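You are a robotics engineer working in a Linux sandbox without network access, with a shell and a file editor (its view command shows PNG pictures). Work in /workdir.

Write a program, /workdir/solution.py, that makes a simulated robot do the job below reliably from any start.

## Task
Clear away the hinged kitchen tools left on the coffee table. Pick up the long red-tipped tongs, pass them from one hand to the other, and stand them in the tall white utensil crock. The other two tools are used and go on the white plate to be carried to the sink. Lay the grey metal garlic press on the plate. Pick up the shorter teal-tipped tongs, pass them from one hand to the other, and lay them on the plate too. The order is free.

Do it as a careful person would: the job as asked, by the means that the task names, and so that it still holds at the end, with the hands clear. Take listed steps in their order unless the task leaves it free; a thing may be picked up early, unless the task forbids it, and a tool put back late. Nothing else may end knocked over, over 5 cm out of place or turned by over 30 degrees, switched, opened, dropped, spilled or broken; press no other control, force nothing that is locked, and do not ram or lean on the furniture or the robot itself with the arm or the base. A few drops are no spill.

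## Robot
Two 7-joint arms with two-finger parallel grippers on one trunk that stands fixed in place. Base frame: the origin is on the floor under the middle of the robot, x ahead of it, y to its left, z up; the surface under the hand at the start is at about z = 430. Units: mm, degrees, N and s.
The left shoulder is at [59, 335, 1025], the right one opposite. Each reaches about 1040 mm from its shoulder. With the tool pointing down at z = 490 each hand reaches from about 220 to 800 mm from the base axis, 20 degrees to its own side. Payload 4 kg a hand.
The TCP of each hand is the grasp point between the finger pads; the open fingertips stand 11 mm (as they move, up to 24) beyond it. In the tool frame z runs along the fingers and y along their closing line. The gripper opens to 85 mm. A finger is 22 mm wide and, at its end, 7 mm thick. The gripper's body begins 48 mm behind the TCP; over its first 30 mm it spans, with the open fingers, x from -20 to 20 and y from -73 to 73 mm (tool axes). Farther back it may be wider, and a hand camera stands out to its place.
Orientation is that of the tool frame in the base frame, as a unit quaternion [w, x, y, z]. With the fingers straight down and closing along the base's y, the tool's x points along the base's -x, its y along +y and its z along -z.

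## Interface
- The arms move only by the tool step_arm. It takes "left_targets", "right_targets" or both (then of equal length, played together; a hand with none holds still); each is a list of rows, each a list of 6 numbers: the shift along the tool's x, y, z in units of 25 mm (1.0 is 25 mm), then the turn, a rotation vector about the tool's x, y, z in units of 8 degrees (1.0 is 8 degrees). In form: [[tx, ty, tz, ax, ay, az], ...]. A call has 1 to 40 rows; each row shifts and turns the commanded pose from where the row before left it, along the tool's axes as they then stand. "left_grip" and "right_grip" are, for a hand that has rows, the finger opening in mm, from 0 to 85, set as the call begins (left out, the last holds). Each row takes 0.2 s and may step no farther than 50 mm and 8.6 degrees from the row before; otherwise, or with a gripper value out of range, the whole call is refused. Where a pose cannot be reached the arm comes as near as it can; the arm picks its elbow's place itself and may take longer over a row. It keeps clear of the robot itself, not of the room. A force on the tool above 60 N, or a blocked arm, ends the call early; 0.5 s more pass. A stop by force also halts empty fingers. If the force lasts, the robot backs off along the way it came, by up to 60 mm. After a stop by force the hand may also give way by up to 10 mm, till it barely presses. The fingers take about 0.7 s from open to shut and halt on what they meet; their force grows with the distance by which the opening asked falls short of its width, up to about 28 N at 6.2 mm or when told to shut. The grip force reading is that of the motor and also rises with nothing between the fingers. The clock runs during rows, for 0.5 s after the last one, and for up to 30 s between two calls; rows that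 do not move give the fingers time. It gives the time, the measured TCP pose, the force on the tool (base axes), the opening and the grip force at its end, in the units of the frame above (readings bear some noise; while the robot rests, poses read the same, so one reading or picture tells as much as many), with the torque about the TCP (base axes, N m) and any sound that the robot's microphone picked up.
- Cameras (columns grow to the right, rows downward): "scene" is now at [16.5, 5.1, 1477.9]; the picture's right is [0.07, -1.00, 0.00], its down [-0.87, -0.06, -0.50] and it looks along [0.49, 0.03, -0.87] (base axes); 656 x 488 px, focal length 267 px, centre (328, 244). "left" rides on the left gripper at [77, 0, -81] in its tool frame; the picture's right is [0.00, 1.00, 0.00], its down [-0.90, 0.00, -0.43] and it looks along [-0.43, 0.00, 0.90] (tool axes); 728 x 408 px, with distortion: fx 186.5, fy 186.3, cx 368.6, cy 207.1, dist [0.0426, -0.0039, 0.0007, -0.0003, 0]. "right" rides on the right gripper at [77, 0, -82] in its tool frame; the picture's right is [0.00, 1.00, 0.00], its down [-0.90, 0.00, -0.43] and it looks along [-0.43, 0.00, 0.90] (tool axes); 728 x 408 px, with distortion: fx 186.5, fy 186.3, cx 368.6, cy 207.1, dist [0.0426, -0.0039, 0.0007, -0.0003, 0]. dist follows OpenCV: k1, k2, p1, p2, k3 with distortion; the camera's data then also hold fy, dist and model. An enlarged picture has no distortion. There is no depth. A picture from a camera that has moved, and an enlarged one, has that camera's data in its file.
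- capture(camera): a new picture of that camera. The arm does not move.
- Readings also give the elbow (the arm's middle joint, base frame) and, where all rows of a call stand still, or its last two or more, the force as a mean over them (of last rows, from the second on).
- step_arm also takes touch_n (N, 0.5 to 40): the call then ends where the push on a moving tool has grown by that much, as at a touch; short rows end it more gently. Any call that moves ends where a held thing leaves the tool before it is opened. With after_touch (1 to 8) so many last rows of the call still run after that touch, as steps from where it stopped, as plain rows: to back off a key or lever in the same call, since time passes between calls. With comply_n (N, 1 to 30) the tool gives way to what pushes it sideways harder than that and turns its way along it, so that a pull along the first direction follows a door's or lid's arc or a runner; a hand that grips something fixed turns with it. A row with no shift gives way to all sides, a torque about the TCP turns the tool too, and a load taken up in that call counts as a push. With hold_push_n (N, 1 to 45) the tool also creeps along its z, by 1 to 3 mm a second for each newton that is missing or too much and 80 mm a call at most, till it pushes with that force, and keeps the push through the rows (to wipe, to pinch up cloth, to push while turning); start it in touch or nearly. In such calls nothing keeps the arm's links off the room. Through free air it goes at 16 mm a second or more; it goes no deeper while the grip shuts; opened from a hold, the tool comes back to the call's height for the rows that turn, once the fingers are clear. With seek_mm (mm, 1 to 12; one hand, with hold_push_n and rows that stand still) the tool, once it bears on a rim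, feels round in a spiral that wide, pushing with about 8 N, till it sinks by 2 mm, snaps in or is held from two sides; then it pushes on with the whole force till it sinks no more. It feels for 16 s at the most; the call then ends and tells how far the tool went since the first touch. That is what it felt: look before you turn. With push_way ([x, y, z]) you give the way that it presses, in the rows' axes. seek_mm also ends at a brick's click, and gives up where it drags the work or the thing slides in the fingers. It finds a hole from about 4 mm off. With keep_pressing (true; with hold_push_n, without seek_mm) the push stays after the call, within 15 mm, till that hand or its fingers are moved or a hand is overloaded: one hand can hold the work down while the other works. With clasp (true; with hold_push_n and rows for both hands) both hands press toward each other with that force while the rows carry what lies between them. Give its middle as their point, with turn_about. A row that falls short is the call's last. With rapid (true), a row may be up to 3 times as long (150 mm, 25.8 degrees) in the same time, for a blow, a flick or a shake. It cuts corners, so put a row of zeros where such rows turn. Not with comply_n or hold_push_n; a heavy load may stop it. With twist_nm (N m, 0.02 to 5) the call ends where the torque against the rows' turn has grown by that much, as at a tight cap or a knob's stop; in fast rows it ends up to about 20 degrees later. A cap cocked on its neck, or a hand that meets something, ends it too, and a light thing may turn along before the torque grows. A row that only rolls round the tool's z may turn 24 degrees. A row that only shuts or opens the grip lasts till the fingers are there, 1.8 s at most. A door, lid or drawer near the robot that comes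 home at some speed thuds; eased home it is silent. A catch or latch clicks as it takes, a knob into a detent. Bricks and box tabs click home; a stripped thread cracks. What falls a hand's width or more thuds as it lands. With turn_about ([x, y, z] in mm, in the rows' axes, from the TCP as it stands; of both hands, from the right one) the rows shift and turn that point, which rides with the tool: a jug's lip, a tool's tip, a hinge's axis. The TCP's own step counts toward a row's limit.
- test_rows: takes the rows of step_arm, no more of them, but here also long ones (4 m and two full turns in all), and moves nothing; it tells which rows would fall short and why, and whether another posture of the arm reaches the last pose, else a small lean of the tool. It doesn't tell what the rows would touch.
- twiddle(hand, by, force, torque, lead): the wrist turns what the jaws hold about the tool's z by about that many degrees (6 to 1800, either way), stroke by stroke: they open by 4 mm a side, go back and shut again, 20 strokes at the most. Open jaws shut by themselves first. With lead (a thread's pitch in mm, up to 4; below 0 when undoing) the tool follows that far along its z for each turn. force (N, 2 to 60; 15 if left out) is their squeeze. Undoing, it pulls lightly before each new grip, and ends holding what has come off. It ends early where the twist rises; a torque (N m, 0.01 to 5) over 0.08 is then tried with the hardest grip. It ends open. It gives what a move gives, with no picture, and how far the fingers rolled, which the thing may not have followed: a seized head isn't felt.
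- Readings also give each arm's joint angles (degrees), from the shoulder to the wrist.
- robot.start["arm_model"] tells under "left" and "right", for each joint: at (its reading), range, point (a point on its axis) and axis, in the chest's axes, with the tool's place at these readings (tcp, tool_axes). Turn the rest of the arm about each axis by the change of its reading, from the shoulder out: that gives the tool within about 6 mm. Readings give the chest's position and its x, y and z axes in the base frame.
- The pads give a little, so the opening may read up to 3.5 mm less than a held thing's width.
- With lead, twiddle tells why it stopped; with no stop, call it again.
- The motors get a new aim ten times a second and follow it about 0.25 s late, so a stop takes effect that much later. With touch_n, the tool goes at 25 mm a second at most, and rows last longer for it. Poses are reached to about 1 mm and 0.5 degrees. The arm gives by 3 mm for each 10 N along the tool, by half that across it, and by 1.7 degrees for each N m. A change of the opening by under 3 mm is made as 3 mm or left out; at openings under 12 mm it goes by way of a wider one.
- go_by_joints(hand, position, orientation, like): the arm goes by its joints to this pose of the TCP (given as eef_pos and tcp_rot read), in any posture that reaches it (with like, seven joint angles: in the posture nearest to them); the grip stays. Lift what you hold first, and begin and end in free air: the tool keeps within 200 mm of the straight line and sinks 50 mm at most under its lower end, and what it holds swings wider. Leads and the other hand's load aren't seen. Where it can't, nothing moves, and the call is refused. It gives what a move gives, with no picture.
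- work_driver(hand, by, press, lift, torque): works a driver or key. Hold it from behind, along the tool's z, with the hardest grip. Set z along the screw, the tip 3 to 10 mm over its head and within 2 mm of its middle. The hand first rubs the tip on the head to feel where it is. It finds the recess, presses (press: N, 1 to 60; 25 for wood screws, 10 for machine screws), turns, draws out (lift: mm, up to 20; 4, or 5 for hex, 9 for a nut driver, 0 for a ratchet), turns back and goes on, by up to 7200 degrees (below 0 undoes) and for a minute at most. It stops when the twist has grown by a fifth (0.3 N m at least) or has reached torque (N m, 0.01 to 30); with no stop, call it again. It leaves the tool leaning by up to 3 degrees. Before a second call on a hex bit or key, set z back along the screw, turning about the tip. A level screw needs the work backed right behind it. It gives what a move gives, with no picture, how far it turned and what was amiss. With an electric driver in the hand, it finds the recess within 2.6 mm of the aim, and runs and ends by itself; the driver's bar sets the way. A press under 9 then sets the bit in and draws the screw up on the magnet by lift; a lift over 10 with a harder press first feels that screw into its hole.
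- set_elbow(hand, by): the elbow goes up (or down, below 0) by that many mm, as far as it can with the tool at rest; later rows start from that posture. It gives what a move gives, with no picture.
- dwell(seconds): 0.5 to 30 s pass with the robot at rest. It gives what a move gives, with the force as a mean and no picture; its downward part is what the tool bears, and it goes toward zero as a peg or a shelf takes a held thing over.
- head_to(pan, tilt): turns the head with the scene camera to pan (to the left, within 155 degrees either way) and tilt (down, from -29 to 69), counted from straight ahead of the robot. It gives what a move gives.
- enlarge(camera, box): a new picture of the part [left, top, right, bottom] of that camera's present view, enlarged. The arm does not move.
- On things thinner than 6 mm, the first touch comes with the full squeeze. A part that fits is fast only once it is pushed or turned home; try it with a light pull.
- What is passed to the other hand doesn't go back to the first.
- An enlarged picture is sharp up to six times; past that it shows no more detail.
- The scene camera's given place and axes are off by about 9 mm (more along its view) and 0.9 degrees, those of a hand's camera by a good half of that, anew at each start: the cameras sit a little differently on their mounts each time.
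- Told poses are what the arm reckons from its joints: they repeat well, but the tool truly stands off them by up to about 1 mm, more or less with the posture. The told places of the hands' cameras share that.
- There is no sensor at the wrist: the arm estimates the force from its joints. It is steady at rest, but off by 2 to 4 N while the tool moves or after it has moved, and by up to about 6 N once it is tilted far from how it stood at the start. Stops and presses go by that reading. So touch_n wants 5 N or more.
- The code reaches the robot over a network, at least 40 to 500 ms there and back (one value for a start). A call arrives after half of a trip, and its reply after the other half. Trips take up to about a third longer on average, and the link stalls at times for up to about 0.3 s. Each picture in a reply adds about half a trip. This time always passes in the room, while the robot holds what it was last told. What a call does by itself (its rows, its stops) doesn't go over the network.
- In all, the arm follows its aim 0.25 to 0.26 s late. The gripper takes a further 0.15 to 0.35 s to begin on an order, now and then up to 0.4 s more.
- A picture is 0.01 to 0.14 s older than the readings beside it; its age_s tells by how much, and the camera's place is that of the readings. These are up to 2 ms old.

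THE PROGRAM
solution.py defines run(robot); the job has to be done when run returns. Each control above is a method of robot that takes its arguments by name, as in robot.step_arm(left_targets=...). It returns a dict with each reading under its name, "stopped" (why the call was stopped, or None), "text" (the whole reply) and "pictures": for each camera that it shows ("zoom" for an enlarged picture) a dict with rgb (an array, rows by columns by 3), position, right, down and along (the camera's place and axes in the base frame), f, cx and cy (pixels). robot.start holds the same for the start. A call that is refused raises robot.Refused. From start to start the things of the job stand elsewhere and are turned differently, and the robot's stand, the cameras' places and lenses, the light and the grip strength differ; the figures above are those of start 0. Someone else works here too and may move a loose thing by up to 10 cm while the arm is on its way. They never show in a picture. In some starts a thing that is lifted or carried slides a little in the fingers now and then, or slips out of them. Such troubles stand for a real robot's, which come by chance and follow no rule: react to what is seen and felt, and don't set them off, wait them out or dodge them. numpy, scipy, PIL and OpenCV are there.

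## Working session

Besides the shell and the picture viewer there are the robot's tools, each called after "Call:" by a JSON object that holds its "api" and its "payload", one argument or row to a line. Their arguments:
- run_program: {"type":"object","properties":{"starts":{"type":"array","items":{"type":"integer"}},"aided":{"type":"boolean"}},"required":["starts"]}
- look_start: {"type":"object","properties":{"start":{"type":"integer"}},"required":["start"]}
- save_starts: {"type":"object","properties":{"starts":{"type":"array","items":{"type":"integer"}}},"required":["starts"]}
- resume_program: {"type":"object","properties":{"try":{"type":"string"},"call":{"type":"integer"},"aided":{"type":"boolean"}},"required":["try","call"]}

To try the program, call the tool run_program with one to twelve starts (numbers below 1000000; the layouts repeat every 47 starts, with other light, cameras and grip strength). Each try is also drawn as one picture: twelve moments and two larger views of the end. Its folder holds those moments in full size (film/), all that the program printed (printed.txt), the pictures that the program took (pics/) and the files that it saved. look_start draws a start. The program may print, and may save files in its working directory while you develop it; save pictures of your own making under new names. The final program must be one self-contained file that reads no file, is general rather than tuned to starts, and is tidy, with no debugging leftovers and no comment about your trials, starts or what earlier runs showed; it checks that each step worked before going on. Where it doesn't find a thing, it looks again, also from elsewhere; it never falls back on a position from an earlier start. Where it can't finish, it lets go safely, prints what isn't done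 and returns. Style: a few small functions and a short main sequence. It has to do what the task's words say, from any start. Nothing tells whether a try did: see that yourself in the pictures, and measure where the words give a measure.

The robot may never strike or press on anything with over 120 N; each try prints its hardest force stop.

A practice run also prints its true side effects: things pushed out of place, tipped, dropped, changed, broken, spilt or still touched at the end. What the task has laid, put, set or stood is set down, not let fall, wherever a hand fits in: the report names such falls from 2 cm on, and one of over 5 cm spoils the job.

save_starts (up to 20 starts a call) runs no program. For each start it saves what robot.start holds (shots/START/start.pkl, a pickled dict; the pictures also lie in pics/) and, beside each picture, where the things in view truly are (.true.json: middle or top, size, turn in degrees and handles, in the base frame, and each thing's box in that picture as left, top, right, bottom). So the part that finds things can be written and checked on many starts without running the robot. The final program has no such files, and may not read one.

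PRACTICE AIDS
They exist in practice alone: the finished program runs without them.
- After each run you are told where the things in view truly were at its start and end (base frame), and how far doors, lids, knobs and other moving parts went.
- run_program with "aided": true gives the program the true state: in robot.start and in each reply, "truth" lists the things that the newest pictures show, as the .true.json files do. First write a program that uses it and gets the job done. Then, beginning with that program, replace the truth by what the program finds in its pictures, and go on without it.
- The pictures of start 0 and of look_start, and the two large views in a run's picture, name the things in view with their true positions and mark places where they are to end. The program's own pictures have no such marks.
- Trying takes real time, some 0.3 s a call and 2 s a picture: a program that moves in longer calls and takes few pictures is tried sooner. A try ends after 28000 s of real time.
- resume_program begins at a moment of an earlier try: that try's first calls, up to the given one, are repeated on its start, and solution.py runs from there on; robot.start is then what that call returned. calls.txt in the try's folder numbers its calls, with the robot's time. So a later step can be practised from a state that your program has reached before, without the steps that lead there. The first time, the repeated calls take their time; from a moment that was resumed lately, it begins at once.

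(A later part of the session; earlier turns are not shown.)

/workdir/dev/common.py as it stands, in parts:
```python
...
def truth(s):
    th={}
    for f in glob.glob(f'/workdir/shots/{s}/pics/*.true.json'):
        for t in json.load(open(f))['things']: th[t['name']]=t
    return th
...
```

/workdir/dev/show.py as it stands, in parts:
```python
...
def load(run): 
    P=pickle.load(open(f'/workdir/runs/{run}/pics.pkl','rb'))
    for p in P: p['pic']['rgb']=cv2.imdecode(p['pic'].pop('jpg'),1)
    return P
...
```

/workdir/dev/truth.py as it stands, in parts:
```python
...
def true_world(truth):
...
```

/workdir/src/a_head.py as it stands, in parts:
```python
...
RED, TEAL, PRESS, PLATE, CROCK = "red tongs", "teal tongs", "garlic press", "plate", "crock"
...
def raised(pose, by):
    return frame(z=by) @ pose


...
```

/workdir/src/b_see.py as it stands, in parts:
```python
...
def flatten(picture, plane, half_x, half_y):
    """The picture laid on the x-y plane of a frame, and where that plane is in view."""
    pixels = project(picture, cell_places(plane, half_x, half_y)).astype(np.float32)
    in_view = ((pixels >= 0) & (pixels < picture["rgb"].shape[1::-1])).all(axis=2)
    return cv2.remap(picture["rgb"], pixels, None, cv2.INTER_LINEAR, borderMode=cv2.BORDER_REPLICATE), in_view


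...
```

```bash
cd /workdir && cat src/c_motion.py src/d_look.py
```

```text
# ---------------------------------------------------------------- moving the arms

class Arms:
    """The robot with its newest readings, what it has seen and what each hand holds."""

    def __init__(self, robot):
        self.robot = robot
        self.now = robot.start
        self.world = {"clutter": np.zeros((0, 4))}
        self.load = {"left": None, "right": None}  # (tool, its pose in the hand)
        self.passed_to = {}
        self.head_error = np.zeros(3)  # what the hand cameras add to the head camera's places

    def pose(self, hand):
        w, x, y, z = self.now[hand + "_tcp_rot"]
        pose = frame(*self.now[hand + "_eef_pos"])
        pose[:3, :3] = Rotation.from_quat([x, y, z, w]).as_matrix()
        return pose

    def gap(self, hand):
        return self.now[hand + "_finger_gap"]

    def rows(self, hand, path, shift, turn):
        """Rows that lead through the poses of path, in steps no longer than shift and turn."""
        rows, last = [], self.pose(hand)
        for pose in path:
            step = inv(last) @ pose
            spin = Rotation.from_matrix(step[:3, :3]).as_rotvec(degrees=True)
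            count = int(max(norm(step[:3, 3]) / shift, norm(spin) / turn)) + 1
            for i in range(count):
                turned = Rotation.from_rotvec(spin * i / count, degrees=True)
                rows.append([*turned.inv().apply(step[:3, 3]) / count / 25, *spin / count / 8])
            last = pose
        return np.array(rows).tolist()

    def feasible(self, hand, path):
        rows = self.rows(hand, path[::-1][::len(path) // 32 + 1][::-1], 500, 90)
        return "fall short" not in self.robot.test_rows(**{hand + "_targets": rows})["text"]

    def step(self, hand, rows, **options):
        self.now = self.robot.step_arm(**{hand + "_targets": rows}, **options)
        self.check_loads()

    def check_loads(self):
        for hand, load in self.load.items():
            if load and self.gap(hand) < 2:
                self.load[hand] = None
                raise Setback(f"the {load[0]} slipped out of the {hand} hand")

    def follow(self, hand, path, shift=40, **options):
        """Go through the poses of path. With touch_n, tell whether something was touched."""
        rows = self.rows(hand, path, shift, 8.4)
        for first in range(0, len(rows), 40):
            self.step(hand, rows[first:first + 40], **options)
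            if self.now["stopped"]:
                if "touch_n" in options:
                    return True
                raise Setback(f"the {hand} arm was stopped: {self.now['stopped']}")
        if norm(self.pose(hand)[:3, 3] - path[-1][:3, 3]) > 8:
            raise Setback(f"the {hand} arm fell short")
        return False

    def grip(self, hand, opening):
        self.step(hand, [[0] * 6], **{hand + "_grip": float(opening)})

    def release(self, hand, opening):
        """Open a hand and draw it back along its fingers."""
        self.load[hand] = None
        self.grip(hand, opening)
        self.follow(hand, [raised(self.pose(hand) @ frame(z=-65), 15)], shift=20)

    def picture(self, camera):
        return self.robot.capture(camera=camera)["pictures"][camera]

    def balls(self, hand):
        """Spheres that cover a hand and its load, in its tool frame."""
        balls = hand_balls(self.gap(hand))
        if self.load[hand]:
            tool, in_hand = self.load[hand]
            balls = np.vstack([balls, placed(in_hand, tool_balls(tool, held=True))])
        return balls

    def route(self, hand, goal, turns):
        """A way to goal that stays just above everything; turns are extra full turns of the hand."""
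        start, end = numbers(self.pose(hand) @ DOWN), numbers(goal @ DOWN)
        turn = twist(hand, goal) - twist(hand, self.pose(hand))
        end[3] = start[3] + turn + wrap(end[3] - start[3] - turn) + 360 * turns
        count = int(max(norm((end - start)[:3]) / 30, norm((end - start)[3:]) / 7.5)) + 2
        line = [frame(*row) @ DOWN for row in np.linspace(start, end, count)]
        balls, cylinders = self.balls(hand), posts(self.world)
        lifts = np.array([lift_to_clear(placed(pose, balls), cylinders) for pose in line])
        steps = abs(np.arange(count)[:, None] - np.arange(count))
        lifts = np.max(lifts - 25 * np.maximum(steps - 1, 0), axis=1)
        return [raised(pose, lift) for pose, lift in zip(line, lifts)] + [goal]

    def try_route(self, hand, goal, then=(), **options):
        """Go to goal by a way that leaves the poses in then in reach; tell whether there is one."""
        for turns in (0, 1, -1):
            path = self.route(hand, goal, turns)
            if len(path) < 60 and self.feasible(hand, path + list(then)):
                self.follow(hand, path, **options)
                return True
        return False

    def travel(self, hand, goal, then=(), **options):
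        """Go to goal: directly, or from the resting pose, or else by the joints."""
        if not self.try_route(hand, goal, then, **options):
            self.park(hand)
            if not self.try_route(hand, goal, then, **options):
                self.swing(hand, goal)
                self.follow(hand, [goal], **options)

    def swing(self, hand, goal):
        """Go over goal by the joints, high above everything, ending in an easy posture."""
        def aloft(pose):
            balls = placed(pose, self.balls(hand))
            return raised(pose, max(0, TABLE + HEIGHT[CROCK] + 80 - np.min(balls[:, 2] - balls[:, 3])))

        self.follow(hand, [aloft(self.pose(hand))])
        x, y, z, w = Rotation.from_matrix(goal[:3, :3]).as_quat().tolist()
        self.now = self.robot.go_by_joints(hand=hand, position=aloft(goal)[:3, 3].tolist(),
                                           orientation=[w, x, y, z], like=[-10, 60, -20, 90, 20, 30, 0])
        self.check_loads()

    def park(self, hand):
        """Rest a hand at its side in an easy posture; what it holds stays over the table."""
        x, y = (620, 250) if self.load[hand] else (450, 510)
        goal = frame(x, y * SIDE[hand], 720) @ DOWN
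        there = np.abs(self.pose(hand) - goal).max() < 5 or self.try_route(hand, goal)
        joints = self.now[hand + "_joint angles"]
        if not (there and -60 < joints[2] < 15 and abs(joints[4]) < 90):
            self.swing(hand, goal)


# ---------------------------------------------------------------- looking

def zoom(arms, camera, around, half_x, half_y, height=60):
    """An enlarged picture of a box that stands on a level frame."""
    whole = arms.picture(camera)
    pixels = project(whole, placed(around, list(product((-half_x, half_x), (-half_y, half_y), (0, height)))))
    size = np.array(whole["rgb"].shape[1::-1])
    first = np.clip(pixels.min(axis=0), 0, size - 40)
    box = [int(edge) for edge in (*first, *np.clip(pixels.max(axis=0), first + 40, size))]
    picture = arms.robot.enlarge(camera=camera, box=box)["pictures"]["zoom"]
    return {**picture, "position": picture["position"] + arms.head_error * (camera == "scene")}


def take_stock(arms, camera):
    """All things that one camera can find on the table, on the plate and in the crock."""
    table = zoom(arms, camera, *AREA)
    edges = find_edges(table)
    fits = {name: find(table, name, edges, *AREA) for name in HEIGHT}
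    plate, crock = fits[PLATE][1], fits[CROCK][1]
    close = zoom(arms, camera, plate, 150, 150)
    for tool in (PRESS, TEAL):
        score, pose = find(close, tool, edges, raised(plate, ABOVE_TABLE[tool]), 60, 60)
        if score + 0.15 > fits[tool][0]:  # steel stands out less on the plate
            fits[tool] = score + 0.15, pose
    world = {name: pose for name, (score, pose) in fits.items() if score > (0.42 if name in LENGTH else 0.3)}
    if RED not in world and CROCK in world:
        mouth = raised(crock, HEIGHT[CROCK])
        rgb, _ = flatten(zoom(arms, camera, mouth, 120, 120), mouth, 80, 80)
        if cues(RED, rgb)[0].sum() * CELL ** 2 > 25:
            world[RED] = crock @ frame(z=LENGTH[RED], pitch=90)
    return {**world, "edges": edges, "clutter": find_clutter(table, edges)}


def survey(arms):
    """Look at the table with the head camera, and with the hands' cameras for what it misses."""
    arms.world = take_stock(arms, "scene")
    for hand in SIDE:
        if not all(name in arms.world for name in HEIGHT):
            arms.travel(hand, frame(600, 180 * SIDE[hand], 830, pitch=-15) @ DOWN, **{hand + "_grip": 85})
            arms.world = {**take_stock(arms, hand), **arms.world}
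            arms.park(hand)


def look_again(arms, name, picture):
    """Find a thing again in a hand camera's picture; return how far it is from its old place."""
    old = arms.world[name]
    score, new = find(picture, name, arms.world["edges"], middle(name, old), 140, 140, range(-44, 45, 2))
    if score < 0.25:
        raise Setback(f"the {name} is not where it was")
    for tool in LENGTH:
        if name == PLATE and off_plate(arms.world, tool) < 2 * RADIUS[PLATE] - 80:
            arms.world[tool] = new @ inv(old) @ arms.world[tool]
    arms.world[name] = new
    return apart(name, old, new)


def trust_hand_camera(arms, tool, old):
    """If a tool is nearly where the head camera put it, take the rest to be off by as much."""
    shift = (middle(tool, arms.world[tool]) - middle(tool, old))[:3, 3]
    if apart(tool, frame(*shift) @ old, arms.world[tool]) < 10 and norm(arms.head_error + shift) < 45:
        arms.head_error += shift
        arms.world["clutter"][:, :2] += shift[:2]
        for name in HEIGHT.keys() & arms.world.keys() - {tool}:
            arms.world[name] = frame(*shift) @ arms.world[name]


def look_at_load(arms, hand, picture):
    """See from the side how held tongs sit in a hand; return by how much they have slid."""
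    tool, in_hand = arms.load[hand]
    held = arms.pose(hand) @ in_hand
    facing = np.sign((picture["position"] - held[:3, 3]) @ held[:3, 1])
    face = frame(LENGTH[tool] / 2, 7 * facing, 9, roll=90)
    score, seen = match(picture, tool, side_view, held @ face, 60, 90, np.arange(-39, 40, 1.5))
    slid = inv(arms.pose(hand)) @ seen @ inv(face)
    if score < 0.3 or abs(placed(inv(slid), [(0, 0, 12)])[0, 2] - 9) > 25:
        return 0
    arms.load[hand] = tool, slid
    return apart(tool, in_hand, slid)
```

```bash
cd /workdir && cat src/e_job.py; cat dev/build.sh dev/sum.sh dev/lib.py dev/draw.py dev/show.py
```

```text
# ---------------------------------------------------------------- choosing grips and places

Grip = namedtuple("Grip", "cost hand on_tool roll opening")  # on_tool: the hand in the tool's frame

TAKER_LEAN = -35
TAKER_AT = 31
GIVER_AT = {RED: (128, 150, 172), TEAL: (125, 140)}
LEANS = (0, 15, -15, 30, -30)


def grip_pose(along, lean, backward=False, aside=0, sink=-2.5):
    """The hand in a tool's frame, its wrist leaning toward the tool's far end.

    The camera is on the side of the far end, or of the hinge if backward. The fingertips' lowest
    corner is sink below the tool's underside.
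    """
    tips = frame(along, aside, 11 * abs(np.sin(np.radians(lean))) - sink, pitch=lean)
    return tips @ frame(z=FINGERTIP, yaw=180 * backward) @ DOWN


def taker_grip(tool, lean=TAKER_LEAN):
    return grip_pose(TAKER_AT, lean, backward=tool == RED, sink=12 if tool == RED else 4)


def one_arm(on_tool):
    return abs(on_tool[1, 3]) > 10


def rolled(lying, grip):
    """The hand at a lying tool, rolled about the tool's length so that it reaches farther."""
    pivot = frame(y=grip.on_tool[1, 3], z=2.5)
    rise = 16 * abs(np.sin(np.radians(grip.roll)))
    return raised(lying, rise) @ pivot @ frame(roll=grip.roll) @ inv(pivot) @ grip.on_tool


def grips(world, tool, hands, alongs, leans, rolls=(0,), sides=(False, True), arms=(0,)):
    """The grips that are in reach and clear of other things, best first.

    arms: 0 takes the whole tool between the fingers, 1 or -1 only one arm of the tongs.
    """
    found, others = [], posts(world, without=(tool, PLATE if off_plate(world, tool) < 230 else None))
    for hand, along, lean, roll, backward, arm in product(hands, alongs, leans, rolls, sides, arms):
        width = 6 if arm else 2 * half_width(tool, along + 11)
        on_tool = grip_pose(along, lean, backward, arm * (half_width(tool, along) - 4))
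        for play in (24, 16):
            grip = Grip(0, hand, on_tool, roll, min(width + play, 85))
            pose = rolled(world[tool], grip)
            cost = strain(hand, pose)
            if cost == np.inf:
                break
            room = clearance(placed(pose, hand_balls(grip.opening)), others)
            cost += abs(lean) / 5 + abs(roll) + abs(along - 0.47 * LENGTH[tool]) / 6 + (24 - play) / 2
            if room > 1:
                found.append(grip._replace(cost=cost + 3 * max(0, 14 - room)))
    return sorted(found, key=lambda grip: grip.cost)


def spots(world, tool, onto):
    """Poses for a tool, with their costs: to one side of the plate, or where both hands reach it."""
    back = -LENGTH[tool] / 2
    if onto == PLATE:
        ahead, best = bearing("right", world[PLATE]), 32 if tool == PRESS else 24
        return [(abs(wrap(2 * turn)) / 10 + abs(abs(aside) - best) / 2,
                 world[PLATE] @ frame(z=ABOVE_TABLE[tool], yaw=ahead + turn) @ frame(back, aside))
                for turn, aside in product(range(-180, 180, 10), (-40, -32, -24, 24, 32, 40))]
    return [(abs(x - 600) / 10 + abs(y - 60) / 15 + abs(wrap(2 * yaw + 180)) / 30,
             frame(x, y, TABLE, yaw) @ frame(back))
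            for x, y, yaw in product((560, 600, 640, 680), range(-120, 301, 60), range(0, 360, 30))
            if beyond_table(world["edges"], np.array([x, y])) < -80]


def release_opening(tool, on_tool):
    along = placed(on_tool, [(0, 0, FINGERTIP)])[0, 0]
    return 20 if one_arm(on_tool) else min(85, 2 * half_width(tool, along + 15) + 12)


def best_spot(world, tool, hand, on_tool, onto):
    """The best spot on the plate or the table at which the hand can set a tool down: (cost, pose)."""
    best, others = (np.inf, None), posts(world, without=(tool, onto))
    balls = np.vstack([tool_balls(tool), placed(on_tool, hand_balls(release_opening(tool, on_tool)))])
    for cost, pose in sorted(spots(world, tool, onto), key=lambda spot: spot[0]):
        if cost < best[0] and (cost := cost + strain(hand, pose @ on_tool)) < best[0]:
            room = clearance(placed(pose, balls), others)
            cost += 2 * max(0, (12 if onto else 40) - room)
            if room > 0 and cost < best[0]:
                best = cost, pose
    return best


def crock_stance(world, hand, on_tool):
    """The red tongs' poses with their tips at the crock's mouth and on its bottom, or None."""
    best, others = (np.inf, None), posts(world, without=(RED,))
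    for lean, turn, sense in product((14, 18, 22), range(-45, 46, 15), (0, 180)):
        axis = world[CROCK] @ frame(yaw=bearing(hand, world[CROCK]) + turn)
        hanging = frame(pitch=90 - lean) @ frame(roll=sense) @ frame(-LENGTH[RED], z=-9)
        mouth, bottom = axis @ frame(-8, z=HEIGHT[CROCK]) @ hanging, axis @ frame(1.3 * lean, z=8) @ hanging
        at = bottom @ on_tool
        if at[2, 0] > 0 and clearance(placed(at, hand_balls(50)), others) > 5:
            cost = lean + abs(turn) / 5 + strain(hand, at) + strain(hand, raised(mouth, 45) @ on_tool)
            best = min(best, (cost, (mouth, bottom)), key=lambda option: option[0])
    return best[1]


def with_best_spot(world, tool, options, onto):
    """The grip that is best for both picking a tool up and setting it down, or None."""
    best = np.inf, None
    for grip in sorted(options, key=lambda grip: grip.cost)[:40]:
        if grip.cost < best[0]:
            cost = grip.cost + best_spot(world, tool, grip.hand, grip.on_tool, onto)[0]
            best = min(best, (cost, grip), key=lambda option: option[0])
    return best[1]


def grip_to_give(world, tool, hands):
    return next(iter(grips(world, tool, hands, GIVER_AT[tool], (0, 12, 24), sides=(False,))), None)


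def grip_to_deliver(world, tool, hands):
    if tool == RED:
        return next(iter(grips(world, RED, hands, [TAKER_AT], (-20, TAKER_LEAN), sides=(True,))), None)
    if tool == TEAL:
        return with_best_spot(world, TEAL, grips(world, TEAL, hands, (35, 70, 95), LEANS), PLATE)
    return with_best_spot(world, PRESS, grips(world, PRESS, hands, (64, 84, 106), LEANS, (0, 8, -8)), PLATE)


def grip_to_shift(world, tool, hands):
    """Any grip by which a tool can be moved to a better place on the table."""
    rolls = (0, 8, -8, 16, -16, 24, -24)
    if tool == PRESS:
        options = grips(world, tool, hands, range(55, 150, 20), LEANS, rolls)
    else:
        options = (grips(world, tool, hands, (35, 60), LEANS, rolls)
                   + grips(world, tool, hands, range(85, 160, 25), LEANS)
                   + grips(world, tool, hands, range(160, LENGTH[tool] - 10, 25), LEANS, rolls, arms=(1, -1)))
    return with_best_spot(world, tool, options, None)


def giver_for(world, tool):
    """The left hand gives, unless the tongs' place is out of the right hand's reach."""
    if tool == RED:
        return "left" if crock_stance(world, "right", taker_grip(RED)) else "right"
    return "left" if best_spot(world, TEAL, "right", taker_grip(TEAL), PLATE)[0] < np.inf else "right"


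def need(plan, what):
    if plan is None:
        raise Setback(f"no way to {what}")
    return plan


# ---------------------------------------------------------------- the steps

def approach(arms, tool, choose, hands):
    """Bring a hand to just above a tool, looking twice on the way; return the grip to use."""
    grip, surveyed = need(choose(arms.world, tool, hands), f"grip the {tool}"), arms.world[tool]
    hand, goal = grip.hand, rolled(surveyed, grip)
    arms.travel(hand, raised(goal, 130), then=[goal], **{hand + "_grip": 85})
    look_again(arms, tool, arms.picture(hand))
    trust_hand_camera(arms, tool, surveyed)
    for _ in range(3):
        grip = need(choose(arms.world, tool, [hand]), f"grip the {tool}")
        goal = rolled(arms.world[tool], grip)
        arms.travel(hand, raised(goal, 45), then=[goal], **{hand + "_grip": 85})
        if look_again(arms, tool, arms.picture(hand)) < 14:
            return grip
    raise Setback(f"the {tool} does not stay in place")


def pick(arms, tool, choose, hands):
    """Take a tool off the table with the grip that choose gives; return the hand."""
    grip = approach(arms, tool, choose, hands)
    hand, goal = grip.hand, rolled(arms.world[tool], grip)
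    arms.follow(hand, [raised(goal, 36)], shift=4, **{hand + "_grip": float(grip.opening)})
    arms.follow(hand, [goal], shift=4, touch_n=7)
    if arms.pose(hand)[2, 3] < goal[2, 3] + 8 or off_plate(arms.world, tool) < 230:
        arms.grip(hand, 0)
    if not (2 if one_arm(grip.on_tool) else 10) < arms.gap(hand) < min(30, grip.opening - 8):
        arms.release(hand, grip.opening)
        raise Setback(f"the grip on the {tool} failed")
    arms.load[hand] = tool, inv(grip.on_tool)
    del arms.world[tool]
    arms.follow(hand, [raised(goal, 45)], shift=15)
    return hand


def lay(arms, hand, onto=None):
    """Set the held tool down on the plate, or else on the table."""
    tool, in_hand = arms.load[hand]
    on_tool, sure = inv(in_hand), onto is None
    for _ in range(4):
        goal = need(best_spot(arms.world, tool, hand, on_tool, onto)[1], f"lay the {tool} down") @ on_tool
        arms.travel(hand, raised(goal, 24 if sure else 50), then=[goal])
        if sure:
            break
        sure = look_again(arms, onto, arms.picture(hand)) < 25
    if not arms.follow(hand, [raised(goal, -25)], shift=2.5, touch_n=6):
        raise Setback(f"the {tool} met nothing to lie on")
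    arms.world[tool] = arms.pose(hand) @ in_hand
    arms.release(hand, release_opening(tool, on_tool))


def pass_over(arms, giver):
    """Pass the held tongs to the other hand, which takes them near the hinge; return that hand."""
    tool, taker = arms.load[giver][0], OTHER[giver]
    meeting = frame(590, -30 * SIDE[giver], TABLE + 70, 90 * SIDE[giver])
    arms.travel(giver, meeting @ inv(arms.load[giver][1]))
    arms.travel(taker, meeting @ frame(-50, 220 * SIDE[giver], 30, pitch=-48) @ DOWN, **{taker + "_grip": 60})
    look_at_load(arms, giver, arms.picture(taker))
    given = inv(arms.load[giver][1])
    arms.follow(giver, [meeting @ given], shift=15)
    taken = taker_grip(tool, TAKER_LEAN + min(0, numbers(given @ DOWN)[5]))
    goal = meeting @ taken
    arms.park(taker)
    arms.travel(taker, goal @ frame(z=-90), then=[goal])
    arms.follow(taker, [goal @ frame(z=-45)])
    if not arms.follow(taker, [goal], shift=5, touch_n=8):
        arms.grip(taker, 0)
    if not 8 < arms.gap(taker) < 30:
        arms.release(taker, 60)
        raise Setback(f"the {taker} hand missed the {tool}")
    arms.load[taker] = tool, inv(taken)
    arms.release(giver, 70)
    arms.passed_to[tool] = taker
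    arms.park(giver)
    return taker


def watch_crock(arms, hand):
    """Look at the crock, and at the tongs that one hand holds over it, with the other hand."""
    watcher, heading = OTHER[hand], numbers(arms.pose(hand) @ DOWN)[3]
    views = [raised(arms.world[CROCK], 295) @ frame(yaw=heading - SIDE[watcher] * turn, pitch=-65)
             @ DOWN @ frame(-77, 0, -340) for turn in (65, 80, 50, 95, 110)]
    arms.travel(watcher, min(views, key=lambda view: strain(watcher, view)), **{watcher + "_grip": 85})
    picture = zoom(arms, watcher, raised(arms.world[CROCK], HEIGHT[CROCK]), 130, 130, 260)
    return max(look_again(arms, CROCK, picture), look_at_load(arms, hand, picture))


def stand(arms, hand):
    """Stand the held red tongs in the crock."""
    sure = False
    for _ in range(4):
        on_tool = inv(arms.load[hand][1])
        mouth, bottom = need(crock_stance(arms.world, hand, on_tool), "reach the crock")
        arms.travel(hand, raised(mouth, 45) @ on_tool, then=[bottom @ on_tool])
        if sure:
            break
        sure = watch_crock(arms, hand) < 30
    if arms.follow(hand, [raised(mouth, -25) @ on_tool, bottom @ frame(-35) @ on_tool], shift=5, touch_n=10):
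        raise Setback("the red tongs caught on the crock")
    if not arms.follow(hand, [bottom @ frame(35) @ on_tool], shift=2.5, touch_n=6):
        raise Setback("the red tongs did not reach the crock's bottom")
    arms.release(hand, 55)


def clear_away(arms, tool, stuck):
    """Take one tool to its place; if it lies awkwardly, only move it to a better spot."""
    to_pass = tool != PRESS and tool not in arms.passed_to
    hands = SIDE if tool == PRESS else [giver_for(arms.world, tool) if to_pass else arms.passed_to[tool]]
    choose = grip_to_give if to_pass else grip_to_deliver
    if stuck or choose(arms.world, tool, hands) is None:
        lay(arms, pick(arms, tool, grip_to_shift, hands))
        return
    hand = pick(arms, tool, choose, hands)
    if to_pass:
        hand = pass_over(arms, hand)
    if tool == RED:
        stand(arms, hand)
    else:
        lay(arms, hand, PLATE)


def free_hands(arms):
    """Put down whatever is still held, and take both hands away."""
    for hand in sorted(SIDE, key=lambda hand: arms.load[hand] is not None):
        if arms.load[hand]:
            lay(arms, hand)
        elif arms.gap(hand) < 19:
            arms.release(hand, 50)
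        arms.park(hand)


def run(robot):
    arms, tries, undone = Arms(robot), Counter(), list(HOME)
    robot.head_to(pan=5, tilt=57)
    for _ in range(30):
        try:
            free_hands(arms)
            survey(arms)
            undone = [tool for tool in HOME if not is_home(arms.world, tool)]
            doable = [tool for tool in undone if {tool, HOME[tool]} <= arms.world.keys() and tries[tool] < 9]
            if not doable:
                break
            tool = min(doable, key=lambda tool: tries[tool] // 3)
            tries[tool] += 1
            clear_away(arms, tool, stuck=tries[tool] % 4 == 0)
        except (Setback, robot.Refused) as setback:
            print(setback)
    print("Not done: " + ", ".join(undone) if undone else "All three tools are cleared away.")
cd /workdir; cat src/[a-e]_*.py dev/truth.py dev/hooks.py dev/wrap.py > solution.py
# events of the runs with prefix $1
for d in $(ls -d /workdir/runs/$1*); do python3 - $d <<'P'
import sys,re,os
last={}; lines=[]
for l in open(sys.argv[1]+'/log.txt'):
    l=l.rstrip(); ev=[]
    if l.startswith('>>> # STOCK'):
        sc=[float(v) for v in re.findall(r' (\d\.\d\d)',l)]; errs=re.findall(r'(\w{3}) (-?\d+),(-?\d+)',l)
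        if 'scene' not in l or 'WRONG' in l or any(max(abs(int(a)),abs(int(b)))>35 for _,a,b in errs) or sc[4]<.4 or sc[3]<.5 or max(sc[1],sc[6]+.15)<.52 or max(sc[2],sc[5]+.15)<.55 or .35<sc[0]<.52: lines.append(l[6:130])
        continue
    if l.startswith('>>> # AGAIN'):
        m=re.search(r'(\w+) (\d\.\d\d) moved (\S+) err (\S+)',l); e=[abs(int(v)) for v in re.findall(r'-?\d+',m.group(4))]
        if float(m.group(2))<(.35 if m.group(1) in('pla','cro') else .5) or m.group(3)=='None' or float(m.group(3))>35 or max(e+[0])>11: lines.append(l[6:])
        continue
    if l.startswith('>>> # LOAD'):
        m=re.search(r'(\d\.\d\d) slid (\d+)',l)
        if float(m.group(1))<.42 or int(m.group(2))>20: lines.append(l[6:])
        continue
    if l.startswith('>>> All three'): continue
    if l.startswith(('>>>','REFUSED','Traceback','  File')) or 'Error' in l: lines.append(l[:160]); continue
    if 'go_by_j' in l and 'park<free' not in l: ev.append('SWING')
    if 'test_ro' in l and 'fall short' in l: ev.append('infeasible')
    m=re.search(r'STOP (.*?) \|',l)
    if m and not('as was asked' in l and re.search(r'follow<(lay|stand)',l)): ev.append(m.group(1)[14:80])
    if 'out of reach' in l: ev.append(l[l.index('out of reach')+42:][:110])
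    if 'heard' in l and not 'grip<' in l: ev.append(re.search(r'heard: [a-z, ]*',l).group(0))
    if not re.search(r'grip<(release|pick)',l): ev+=re.findall(r'MOVED\[.*?t\d+\]',l)
    if 'grip<pick' in l: last={}
    for n,h,p,a,o in re.findall(r'IN\[(\w+) (\w) (\S+) a(\S+) o(\S+)\]',l):
        v=[int(x) for x in p.split(',')]+[int(a)]
        k=n+h
        if k in last and 'STOP' not in l and (max(abs(x-y) for x,y in zip(v[:3],last[k]))>5 or abs((v[3]-last[k][3]+180)%360-180)>3): ev.append(f'SLIDE {k} {last[k]}->{v}')
        last[k]=v
    if ev: t=l.split(); lines.append(' '.join([t[0],t[2][:34],*ev]))
print('==',os.path.basename(sys.argv[1])); [print('  ',l) for l in lines]
P
done
import sys,time,glob,os; sys.path.insert(0,'/workdir/dev')
from show import load
from PIL import Image
exec(''.join(open(f).read() for f in sorted(glob.glob('/workdir/src/[a-e]_*.py'))+['/workdir/dev/truth.py']))
# draw.py run:index ... : pictures with the matches drawn in
exec(open('/workdir/dev/lib.py').read())
def drawn(p):
    im=p['pic']['rgb'].copy()
    for name,view,*_,(sc,T) in p.get('match',[]):
        if name in RADIUS: pts=[(RADIUS[name]*np.cos(a),RADIUS[name]*np.sin(a),0) for a in np.linspace(0,6.28,30)]
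        elif view=='side_view': pts=[(x,y,0) for x in np.linspace(-1,1,12)*LENGTH[name]/2 for y in(-9,9)]
        else: pts=[(x-LENGTH[name]/2,s*half_width(name,x),0) for x in np.linspace(0,LENGTH[name],10) for s in(1,-1)]
        uv=project(p['pic'],placed(T,pts)).round().astype(int)
        for q in uv: cv2.circle(im,tuple(map(int,q)),1,(0,255,0),-1)
        cv2.putText(im,'%s %.2f'%(name[:3],sc),tuple(map(int,np.clip(uv.mean(0),15,600))),0,.45,(255,255,0),1)
    return im
if __name__=='__main__':
    ims=[]
    for a in sys.argv[1:]:
        run,i=a.split(':'); P=load(run)
        if i.lstrip('-').isdigit(): ims.append(drawn(P[int(i)]))
        else: ims+=[drawn(p) for p in P if i in p['who']]
    H=max(i.shape[0] for i in ims); W=max(i.shape[1] for i in ims)
    ims=[np.pad(i,((0,H-i.shape[0]),(0,W-i.shape[1]),(0,0))) for i in ims]
    if len(ims)%2: ims.append(ims[0]*0)
    Image.fromarray(np.vstack([np.hstack(ims[i:i+2]) for i in range(0,len(ims),2)])).save('/workdir/dev/m.png')
import sys,pickle,cv2,numpy as np
sys.path.insert(0,'/workdir/dev')
from PIL import Image
def load(run): 
    P=pickle.load(open(f'/workdir/runs/{run}/pics.pkl','rb'))
    for p in P: p['pic']['rgb']=cv2.imdecode(p['pic'].pop('jpg'),1)
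    return P
if __name__=='__main__':
    P=load(sys.argv[1])
    for i,p in enumerate(P): print(i,p['n'],p['who'],p['cam'],p['kind'],p['pic']['rgb'].shape,round(p['pic']['f']))
```

```bash
cd /workdir && cat dev/truth.py dev/hooks.py dev/wrap.py; python3 dev/show.py 012_start5; python3 - <<'P'
exec(open('/workdir/dev/lib.py').read())
P=load('012_start5'); print(P[5].keys()); print(P[5].get('truth'))
P
```

```text
TRUE={'kitchen tongs':RED,'pastry tongs':TEAL,'garlic press':PRESS,'serving plate':PLATE,'utensil crock':CROCK}
def true_world(truth):
    w={}
    for t in truth or []:
        n=TRUE.get(t['name']); c=t['centre']
        if n in (PLATE,CROCK): w[n]=frame(c[0],c[1],TABLE)
        elif n:
            o={RED:(-125.5,-13.9),TEAL:(-95.5,-12),PRESS:(-86,0)}[n]
            w[n]=frame(c[0],c[1],TABLE+(c[2]-439>60)*200,t['yaw']+90)@frame(*o)
    return w


def _err(n,T):
    w=true_world(SPY.truth)
    if n not in w or T is None: return '?'
    if w[n][2,3]>500 or T[2,3]>500: return 'up' if w[n][2,3]>500 and T[2,3]>500 else 'WRONG-HEIGHT'
    e=numbers(middle(n,T))-numbers(middle(n,w[n])); return '%.0f,%.0f'%(e[0],e[1])+(',%.0f'%wrap(e[3]) if n in LENGTH else '')
SC=[]
_match=match
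def match(*a):
    r=_match(*a); SC.append(r[0])
    if SPY.pics: SPY.pics[-1].setdefault('match',[]).append((a[1],a[2].__name__,*a[3:],r))
    return r
_stock=take_stock
def take_stock(arms,camera):
    SC.clear(); w=_stock(arms,camera)
    print('# STOCK',camera,' '.join('%.2f'%s for s in SC),'|',*[f'{n[:3]} {_err(n,w.get(n))}' for n in HEIGHT],'| tall',w['clutter'][w['clutter'][:,2]>500,:2].astype(int).tolist(),'flat',(w['clutter'][:,2]<500).sum()); return w
_again=look_again
def look_again(arms,name,picture):
    r=None
    try: r=_again(arms,name,picture); return r
    finally: print('# AGAIN',name[:3],'%.2f'%SC[-1],'moved',r and round(r),'err',_err(name,arms.world[name]))
_load=look_at_load
def look_at_load(arms,hand,picture):
    r=_load(arms,hand,picture); T=arms.load[hand][1]
    print('# LOAD %.2f slid %.0f hinge'%(SC[-1],r),placed(T,[(0,0,9)])[0].round(),'a%.0f'%np.degrees(np.arctan2(T[2,0],T[0,0]))); return r


# ======== development wrapper
import sys, time, pickle, traceback
class Spy:
    def __init__(s,robot):
        s._r=robot; s.start=robot.start; s.Refused=robot.Refused; s.n=0; s.log=open('log.txt','w'); s.last=robot.start; s.pics=[]; s.seen={}; s.truth=None
    def __getattr__(s,name):
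        def call(**k):
            t0=time.time(); who='<'.join(f.name for f in traceback.extract_stack()[-2:-7:-1] if f.name not in('step','run','job','<module>','call','_run_code','picture'))
            try: r=getattr(s._r,name)(**k)
            except s.Refused as e:
                s.log.write(f'REFUSED {name} {who} {e}\n'); s.log.flush(); raise
            s.n+=1
            h=k.get('hand') or ('left' if 'left_targets' in k else 'right')
            line=f'{s.n:3d} {name[:7]:7s} {who[:44]:44s}'
            if name=='test_rows':
                line+=' '+h[0]+' '+(r['text'][:200] if 'fall short' in r['text'] else 'ok')
            elif 'clock' in r:
                s.last=r
                w,x,y,z=r[h+'_tcp_rot']; T=frame(*r[h+'_eef_pos']); T[:3,:3]=Rotation.from_quat([x,y,z,w]).as_matrix()
                f=lambda v:','.join('%.0f'%a for a in v)
                line+=f" t{r['clock']:.0f} {h[0]} n{len(k.get(h+'_targets',[]))} [{f(numbers(T@DOWN))}] F[{f(r[h+'_ft_force'])}] g{r[h+'_finger_gap']:.1f}/{r[h+'_gripper_force']:.0f} q[{f(r[h+'_joint angles'])}]"
                if r['stopped']: line+=' STOP '+str(r['stopped'])[:90]
                extra=[l for l in r['text'].split('\n') if not l.startswith(('clock','left_','right_','chest','head','left joints','right joints'))]
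                if extra: line+=' | '+' | '.join(extra)[:260]
                for t in r.get('truth') or []:
                    if 'pivot' in t:
                        for g in('left','right'):
                            if r[g+'_gripper_force']>10 and np.linalg.norm(np.array(t['centre'])-r[g+'_eef_pos'])<140 and t['centre'][2]>460:
                                w,x,y,z=r[g+'_tcp_rot']; R=Rotation.from_quat([x,y,z,w]).as_matrix()
                                p=R.T@(np.array(t['pivot'])-r[g+'_eef_pos']); d=R.T@(np.array(t['centre'])-t['pivot'])
                                line+=f" IN[{t['name'][:3]} {g[0]} {f(p)} a{np.degrees(np.arctan2(d[2],d[0])):.0f} o{t['now']:.0f}]"
            else:
                line+=' '+str(k)
                for c,p in (r.get('pictures') or {}).items():
                    p=dict(p); p['jpg']=cv2.imencode('.png',p.pop('rgb'))[1]
                    s.pics.append(dict(n=s.n,who=who,cam=k.get('camera'),kind=c,pic=p,truth=r.get('truth'),state={a:b for a,b in s.last.items() if a.startswith(('left_','right_','clock'))}))
            if r.get('truth'):
                s.truth=r['truth']
                for t in r['truth']:
                    if 'yaw' in t:
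                        c=np.array(t['centre']); o=s.seen.get(t['name'])
                        if o is not None and np.abs(c-o).max()>3 and min(np.linalg.norm(c-s.last[g+'_eef_pos']) for g in('left','right') if s.last[g+'_gripper_force']>1.5 or True)>0 and not any(s.last[g+'_gripper_force']>1.5 and np.linalg.norm(c-s.last[g+'_eef_pos'])<140 for g in('left','right')):
                            line+=f" MOVED[{t['name']} {o.astype(int).tolist()}->{c.astype(int).tolist()} y{t['yaw']:.0f} t{t['tilt']}]"
                        s.seen[t['name']]=c
            s.log.write(line+f' r{time.time()-t0:.0f}\n'); s.log.flush()
            return r
        return call
job=run
def run(robot):
    global SPY
    SPY=spy=Spy(robot); out=sys.stdout
    class Tee:
        buf=''
        def write(s,t):
            s.buf+=t
            while '\n' in s.buf:
                l,s.buf=s.buf.split('\n',1); spy.log.write('>>> '+l+'\n'); spy.log.flush()
                if not l.startswith('#'): out.write(l+'\n')
        def flush(s): pass
    sys.stdout=Tee()
    try: job(spy)
    except Exception:
        spy.log.write(traceback.format_exc()); spy.log.flush(); raise
    finally:
        sys.stdout=out; pickle.dump(spy.pics,open('pics.pkl','wb'))
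0 7 zoom<take_stock<take_stock<survey scene scene (488, 656, 3) 318
1 8 zoom<take_stock<take_stock<survey scene zoom (488, 656, 3) 639
2 9 zoom<take_stock<take_stock<survey scene scene (488, 656, 3) 318
3 10 zoom<take_stock<take_stock<survey scene zoom (488, 656, 3) 2099
4 13 approach<pick<clear_away right right (408, 728, 3) 186
5 16 approach<pick<clear_away right right (408, 728, 3) 186
6 23 lay<clear_away right right (408, 728, 3) 186
7 31 zoom<take_stock<take_stock<survey scene scene (488, 656, 3) 318
8 32 zoom<take_stock<take_stock<survey scene zoom (488, 656, 3) 639
9 33 zoom<take_stock<take_stock<survey scene scene (488, 656, 3) 318
10 34 zoom<take_stock<take_stock<survey scene zoom (488, 656, 3) 2128
11 37 approach<pick<clear_away right right (408, 728, 3) 186
12 40 approach<pick<clear_away right right (408, 728, 3) 186
13 43 approach<pick<clear_away right right (408, 728, 3) 186
14 50 lay<clear_away right right (408, 728, 3) 186
15 60 zoom<take_stock<take_stock<survey scene scene (488, 656, 3) 318
16 61 zoom<take_stock<take_stock<survey scene zoom (488, 656, 3) 639
17 62 zoom<take_stock<take_stock<survey scene scene (488, 656, 3) 318
18 63 zoom<take_stock<take_stock<survey scene zoom (488, 656, 3) 2128
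19 66 approach<pick<clear_away left left (408, 728, 3) 186
20 69 approach<pick<clear_away left left (408, 728, 3) 186
21 78 pass_over<clear_away right right (408, 728, 3) 186
22 93 lay<clear_away right right (408, 728, 3) 186
23 101 zoom<take_stock<take_stock<survey scene scene (488, 656, 3) 318
24 102 zoom<take_stock<take_stock<survey scene zoom (488, 656, 3) 639
25 103 zoom<take_stock<take_stock<survey scene scene (488, 656, 3) 318
26 104 zoom<take_stock<take_stock<survey scene zoom (488, 656, 3) 2128
27 107 approach<pick<clear_away right right (408, 728, 3) 186
28 110 approach<pick<clear_away right right (408, 728, 3) 186
29 117 lay<clear_away right right (408, 728, 3) 186
30 125 zoom<take_stock<take_stock<survey scene scene (488, 656, 3) 318
31 126 zoom<take_stock<take_stock<survey scene zoom (488, 656, 3) 639
32 127 zoom<take_stock<take_stock<survey scene scene (488, 656, 3) 318
33 128 zoom<take_stock<take_stock<survey scene zoom (488, 656, 3) 2128
34 131 approach<pick<clear_away left left (408, 728, 3) 186
35 134 approach<pick<clear_away left left (408, 728, 3) 186
36 143 pass_over<clear_away right right (408, 728, 3) 186
37 160 zoom<watch_crock<stand<clear_away left left (408, 728, 3) 186
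38 161 zoom<watch_crock<stand<clear_away left zoom (409, 728, 3) 352
39 171 zoom<take_stock<take_stock<survey scene scene (488, 656, 3) 318
40 172 zoom<take_stock<take_stock<survey scene zoom (488, 656, 3) 639
41 173 zoom<take_stock<take_stock<survey scene scene (488, 656, 3) 318
42 174 zoom<take_stock<take_stock<survey scene zoom (488, 656, 3) 2128
43 177 approach<pick<clear_away right right (408, 728, 3) 186
44 180 approach<pick<clear_away right right (408, 728, 3) 186
45 189 zoom<watch_crock<stand<clear_away left left (408, 728, 3) 186
46 190 zoom<watch_crock<stand<clear_away left zoom (409, 728, 3) 356
47 200 zoom<take_stock<take_stock<survey scene scene (488, 656, 3) 318
48 201 zoom<take_stock<take_stock<survey scene zoom (488, 656, 3) 639
49 202 zoom<take_stock<take_stock<survey scene scene (488, 656, 3) 318
50 203 zoom<take_stock<take_stock<survey scene zoom (488, 656, 3) 2158
51 206 approach<pick<clear_away right right (408, 728, 3) 186
52 209 approach<pick<clear_away right right (408, 728, 3) 186
53 218 zoom<watch_crock<stand<clear_away left left (408, 728, 3) 186
54 219 zoom<watch_crock<stand<clear_away left zoom (409, 728, 3) 356
55 229 zoom<take_stock<take_stock<survey scene scene (488, 656, 3) 318
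56 230 zoom<take_stock<take_stock<survey scene zoom (488, 656, 3) 639
57 231 zoom<take_stock<take_stock<survey scene scene (488, 656, 3) 318
58 232 zoom<take_stock<take_stock<survey scene zoom (488, 656, 3) 2128
59 235 approach<pick<clear_away right right (408, 728, 3) 186
60 238 approach<pick<clear_away right right (408, 728, 3) 186
61 250 zoom<take_stock<take_stock<survey scene scene (488, 656, 3) 318
62 251 zoom<take_stock<take_stock<survey scene zoom (488, 656, 3) 639
63 252 zoom<take_stock<take_stock<survey scene scene (488, 656, 3) 318
64 253 zoom<take_stock<take_stock<survey scene zoom (488, 656, 3) 2128
65 256 approach<pick<clear_away right right (408, 728, 3) 186
66 259 approach<pick<clear_away right right (408, 728, 3) 186
67 268 zoom<watch_crock<stand<clear_away left left (408, 728, 3) 186
68 269 zoom<watch_crock<stand<clear_away left zoom (409, 728, 3) 354
69 279 zoom<take_stock<take_stock<survey scene scene (488, 656, 3) 318
70 280 zoom<take_stock<take_stock<survey scene zoom (488, 656, 3) 639
71 281 zoom<take_stock<take_stock<survey scene scene (488, 656, 3) 318
72 282 zoom<take_stock<take_stock<survey scene zoom (488, 656, 3) 2128
73 285 approach<pick<clear_away right right (408, 728, 3) 186
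74 288 approach<pick<clear_away right right (408, 728, 3) 186
75 297 zoom<watch_crock<stand<clear_away left left (408, 728, 3) 186
76 298 zoom<watch_crock<stand<clear_away left zoom (409, 728, 3) 356
77 308 zoom<take_stock<take_stock<survey scene scene (488, 656, 3) 318
78 309 zoom<take_stock<take_stock<survey scene zoom (488, 656, 3) 639
79 310 zoom<take_stock<take_stock<survey scene scene (488, 656, 3) 318
80 311 zoom<take_stock<take_stock<survey scene zoom (488, 656, 3) 2158
81 314 approach<pick<clear_away right right (408, 728, 3) 186
82 317 approach<pick<clear_away right right (408, 728, 3) 186
83 326 zoom<watch_crock<stand<clear_away left left (408, 728, 3) 186
84 327 zoom<watch_crock<stand<clear_away left zoom (409, 728, 3) 354
85 337 zoom<take_stock<take_stock<survey scene scene (488, 656, 3) 318
86 338 zoom<take_stock<take_stock<survey scene zoom (488, 656, 3) 639
87 339 zoom<take_stock<take_stock<survey scene scene (488, 656, 3) 318
88 340 zoom<take_stock<take_stock<survey scene zoom (488, 656, 3) 2158
89 343 approach<pick<clear_away right right (408, 728, 3) 186
90 346 approach<pick<clear_away right right (408, 728, 3) 186
91 358 zoom<take_stock<take_stock<survey scene scene (488, 656, 3) 318
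92 359 zoom<take_stock<take_stock<survey scene zoom (488, 656, 3) 639
93 360 zoom<take_stock<take_stock<survey scene scene (488, 656, 3) 318
94 361 zoom<take_stock<take_stock<survey scene zoom (488, 656, 3) 2128
95 364 approach<pick<clear_away right right (408, 728, 3) 186
96 367 approach<pick<clear_away right right (408, 728, 3) 186
97 376 zoom<watch_crock<stand<clear_away left left (408, 728, 3) 186
98 377 zoom<watch_crock<stand<clear_away left zoom (409, 728, 3) 356
99 387 zoom<take_stock<take_stock<survey scene scene (488, 656, 3) 318
100 388 zoom<take_stock<take_stock<survey scene zoom (488, 656, 3) 639
101 389 zoom<take_stock<take_stock<survey scene scene (488, 656, 3) 318
102 390 zoom<take_stock<take_stock<survey scene zoom (488, 656, 3) 2128
dict_keys(['n', 'who', 'cam', 'kind', 'pic', 'truth', 'state', 'match'])
[{'name': 'kitchen tongs', 'centre': [670.0, 152.0, 439.0], 'size': [45.0, 265.0, 18.0], 'yaw': -11.0, 'tilt': 1, 'foot_top_z': [429.0, 449.0]}, {'name': 'utensil crock', 'centre': [922.0, 103.0, 515.0], 'size': [132.0, 132.0, 170.0], 'yaw': 11.0, 'tilt': 0, 'foot_top_z': [430.0, 600.0]}, {'name': 'garlic press', 'centre': [573.0, -58.0, 442.0], 'size': [36.0, 172.0, 25.0], 'yaw': -79.0, 'tilt': 0, 'foot_top_z': [430.0, 455.0]}, {'name': 'serving plate', 'centre': [842.0, -234.0, 442.0], 'size': [250.0, 250.0, 24.0], 'yaw': 6.0, 'tilt': 0, 'foot_top_z': [430.0, 454.0]}, {'name': 'pastry tongs', 'centre': [520.0, 124.0, 439.0], 'size': [37.0, 205.0, 18.0], 'yaw': 130.0, 'tilt': 1, 'foot_top_z': [429.0, 449.0]}, {'name': 'garlic press lever', 'centre': [555.0, -62.0, 457.0], 'moves': 'turns', 'axis': [0.19, -0.98, 0.0], 'pivot': [492.0, -74.0, 456.0], 'now': -0.0, 'shut_open': [0.0, 150.0]}, {'name': 'pastry tongs arm', 'centre': [500.0, 144.0, 438.0], 'moves':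 'turns', 'axis': [-0.02, 0.01, 1.0], 'pivot': [586.0, 194.0, 439.0], 'now': -0.0, 'shut_open': [0.0, 14.0]}, {'name': 'kitchen tongs arm', 'centre': [705.0, 148.0, 439.0], 'moves': 'turns', 'axis': [0.01, 0.0, 1.0], 'pivot': [662.0, 26.0, 439.0], 'now': -0.0, 'shut_open': [0.0, 14.0]}, {'name': 'book Country Kitchens', 'centre': [645.0, 460.0, 442.0], 'size': [170.0, 230.0, 24.0], 'yaw': 84.0, 'tilt': 0, 'foot_top_z': [430.0, 454.0]}]
```

```bash
cd /workdir && cat > dev/pl.py <<'P'
exec(open('/workdir/dev/lib.py').read())
import pickle
S=[]
for d in sorted(glob.glob('runs/01[12]_*')):
    P=load(os.path.basename(d)); truth=None
    for p in P:
        if p['truth']: 
            w=true_world(p['truth']); truth={**(truth or {}),**w}
        if p['who'].startswith('lay') and p.get('match'): S.append(('plate',os.path.basename(d),p['n'],p['pic'],truth[PLATE],p['match'][-1],p['state'],p['cam']))
        if 'watch_crock' in p['who'] and p['kind']=='zoom': S.append(('crock',os.path.basename(d),p['n'],p['pic'],truth[CROCK],p['match'][0],p['state'],p['cam']))
pickle.dump(S,open('dev/round.pkl','wb'))
for s in S: print(s[0],s[1],s[2],'%.2f'%s[5][-1][0],(s[5][-1][1][:2,3]-s[4][:2,3]).round(), s[3]['position'].round() if hasattr(s[3]['position'],'round') else s[3]['position'])
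P
python3 dev/pl.py
python3 - <<'P'
import os; os.chdir('/workdir')
exec(open('/workdir/dev/lib.py').read())
import pickle
S=[s for s in pickle.load(open('dev/round.pkl','rb')) if s[0]=='plate']
ims=[]
for s in S[::2][:20]:
    im,v=flatten(s[3],raised(s[4],23),170,170); im=cv2.resize(im*v[...,None],None,fx=2,fy=2)
    for a in np.linspace(0,6.28,24): cv2.circle(im,(int(171+125*np.cos(a)),int(171+125*np.sin(a))),1,(255,0,0),-1)
    cv2.putText(im,s[1][4:]+' %d %.2f'%(s[2],s[5][-1][0]),(4,14),0,.45,(255,255,0),1); ims.append(im)
while len(ims)%5: ims.append(ims[0]*0)
Image.fromarray(np.vstack([np.hstack(ims[i:i+5]) for i in range(0,len(ims),5)])).save('dev/m.png')
P
```

```text
plate 011_start21 22 0.57 [ 1. -0.] [ 862. -281.  617.]
plate 011_start21 95 0.68 [2. 0.] [ 741. -282.  634.]
plate 011_start25 41 0.49 [ 3. -8.] [ 658. -192.  617.]
plate 011_start25 64 0.48 [ 3. -8.] [ 659. -192.  618.]
plate 011_start25 104 0.59 [1. 3.] [ 543. -179.  633.]
plate 011_start25 215 0.59 [1. 2.] [ 642. -255.  618.]
plate 011_start3 22 0.41 [1. 0.] [ 762. -216.  619.]
plate 011_start3 61 0.55 [ 2. -0.] [ 646. -294.  633.]
plate 011_start32 39 0.33 [-4. -1.] [ 777. -322.  600.]
plate 011_start32 78 0.41 [-3. -0.] [ 633. -262.  634.]
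plate 012_start0 22 0.33 [ -5. -10.] [ 599. -291.  617.]
crock 012_start0 148 0.53 [ 0. -1.] [670. 319. 903.]
plate 012_start1 22 0.50 [ 1. -2.] [ 758. -149.  618.]
plate 012_start1 63 0.70 [ 1. -2.] [ 634. -238.  633.]
crock 012_start1 109 0.55 [-0.  5.] [676. 449. 904.]
plate 012_start15 43 0.22 [-15.  -1.] [623. -84. 618.]
plate 012_start15 67 0.28 [11. -5.] [ 479. -143.  578.]
plate 012_start15 108 0.20 [-29. -20.] [ 519. -192.  628.]
plate 012_start15 134 0.28 [ -3. -24.] [ 626. -174.  603.]
plate 012_start15 158 0.30 [ -5. -26.] [ 623. -176.  604.]
plate 012_start15 161 0.22 [ -9. -30.] [ 637. -199.  604.]
crock 012_start15 205 0.23 [-10.  11.] [716. 169. 902.]
crock 012_start15 236 0.22 [-10.  12.] [732. 175. 903.]
crock 012_start15 265 0.23 [-8. 13.] [731. 177. 903.]
plate 012_start15 312 0.29 [ -3. -24.] [ 629. -174.  605.]
plate 012_start15 336 0.30 [ -3. -25.] [ 622. -175.  604.]
plate 012_start15 339 0.24 [ -9. -31.] [ 640. -197.  604.]
crock 012_start15 387 0.25 [-9. 12.] [723. 182. 903.]
crock 012_start15 416 0.24 [-9. 12.] [741. 177. 904.]
plate 012_start15 442 0.28 [ -3. -24.] [ 632. -173.  604.]
plate 012_start15 487 0.27 [ -3. -24.] [ 627. -174.  604.]
crock 012_start15 514 0.23 [-9. 13.] [730. 178. 904.]
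crock 012_start15 564 0.24 [-8. 13.] [723. 181. 904.]
plate 012_start21 42 0.54 [ 2. -2.] [ 828. -286.  630.]
plate 012_start21 116 0.59 [ 3. -0.] [ 745. -210.  632.]
crock 012_start21 181 0.53 [-4. -2.] [664. 359. 903.]
plate 012_start4 23 0.47 [7. 1.] [ 803. -211.  628.]
plate 012_start4 64 0.47 [6. 3.] [ 730. -288.  633.]
crock 012_start4 113 0.59 [-5.  0.] [569. 435. 903.]
plate 012_start5 23 0.25 [-6. -3.] [ 855. -264.  628.]
plate 012_start5 50 0.28 [-4.  4.] [ 850. -197.  628.]
plate 012_start5 93 0.23 [-10. -63.] [ 783. -260.  632.]
plate 012_start5 117 0.30 [-6. -2.] [ 857. -262.  638.]
crock 012_start5 161 0.17 [-122. -150.] [686. 397. 902.]
crock 012_start5 190 0.18 [-138.  -91.] [685. 416. 903.]
crock 012_start5 219 0.16 [-138.  -93.] [686. 415. 904.]
crock 012_start5 269 0.16 [-136.  -91.] [690. 416. 903.]
crock 012_start5 298 0.17 [-136.  -93.] [691. 416. 903.]
crock 012_start5 327 0.17 [-138.  -93.] [688. 417. 904.]
crock 012_start5 377 0.16 [-138.  -93.] [685. 414. 904.]
plate 012_start7 22 0.28 [-9. -8.] [ 831. -191.  619.]
plate 012_start7 84 0.23 [-15.   0.] [ 736. -289.  631.]
plate 012_start7 111 0.30 [ -3. -16.] [ 818. -265.  627.]
crock 012_start7 155 0.49 [-6.  4.] [673. 350. 903.]
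plate 012_start8 22 0.55 [-3.  1.] [ 625. -227.  599.]
plate 012_start8 63 0.58 [-5.  3.] [ 474. -191.  633.]
crock 012_start8 109 0.45 [-0.  9.] [655. 441. 904.]
```

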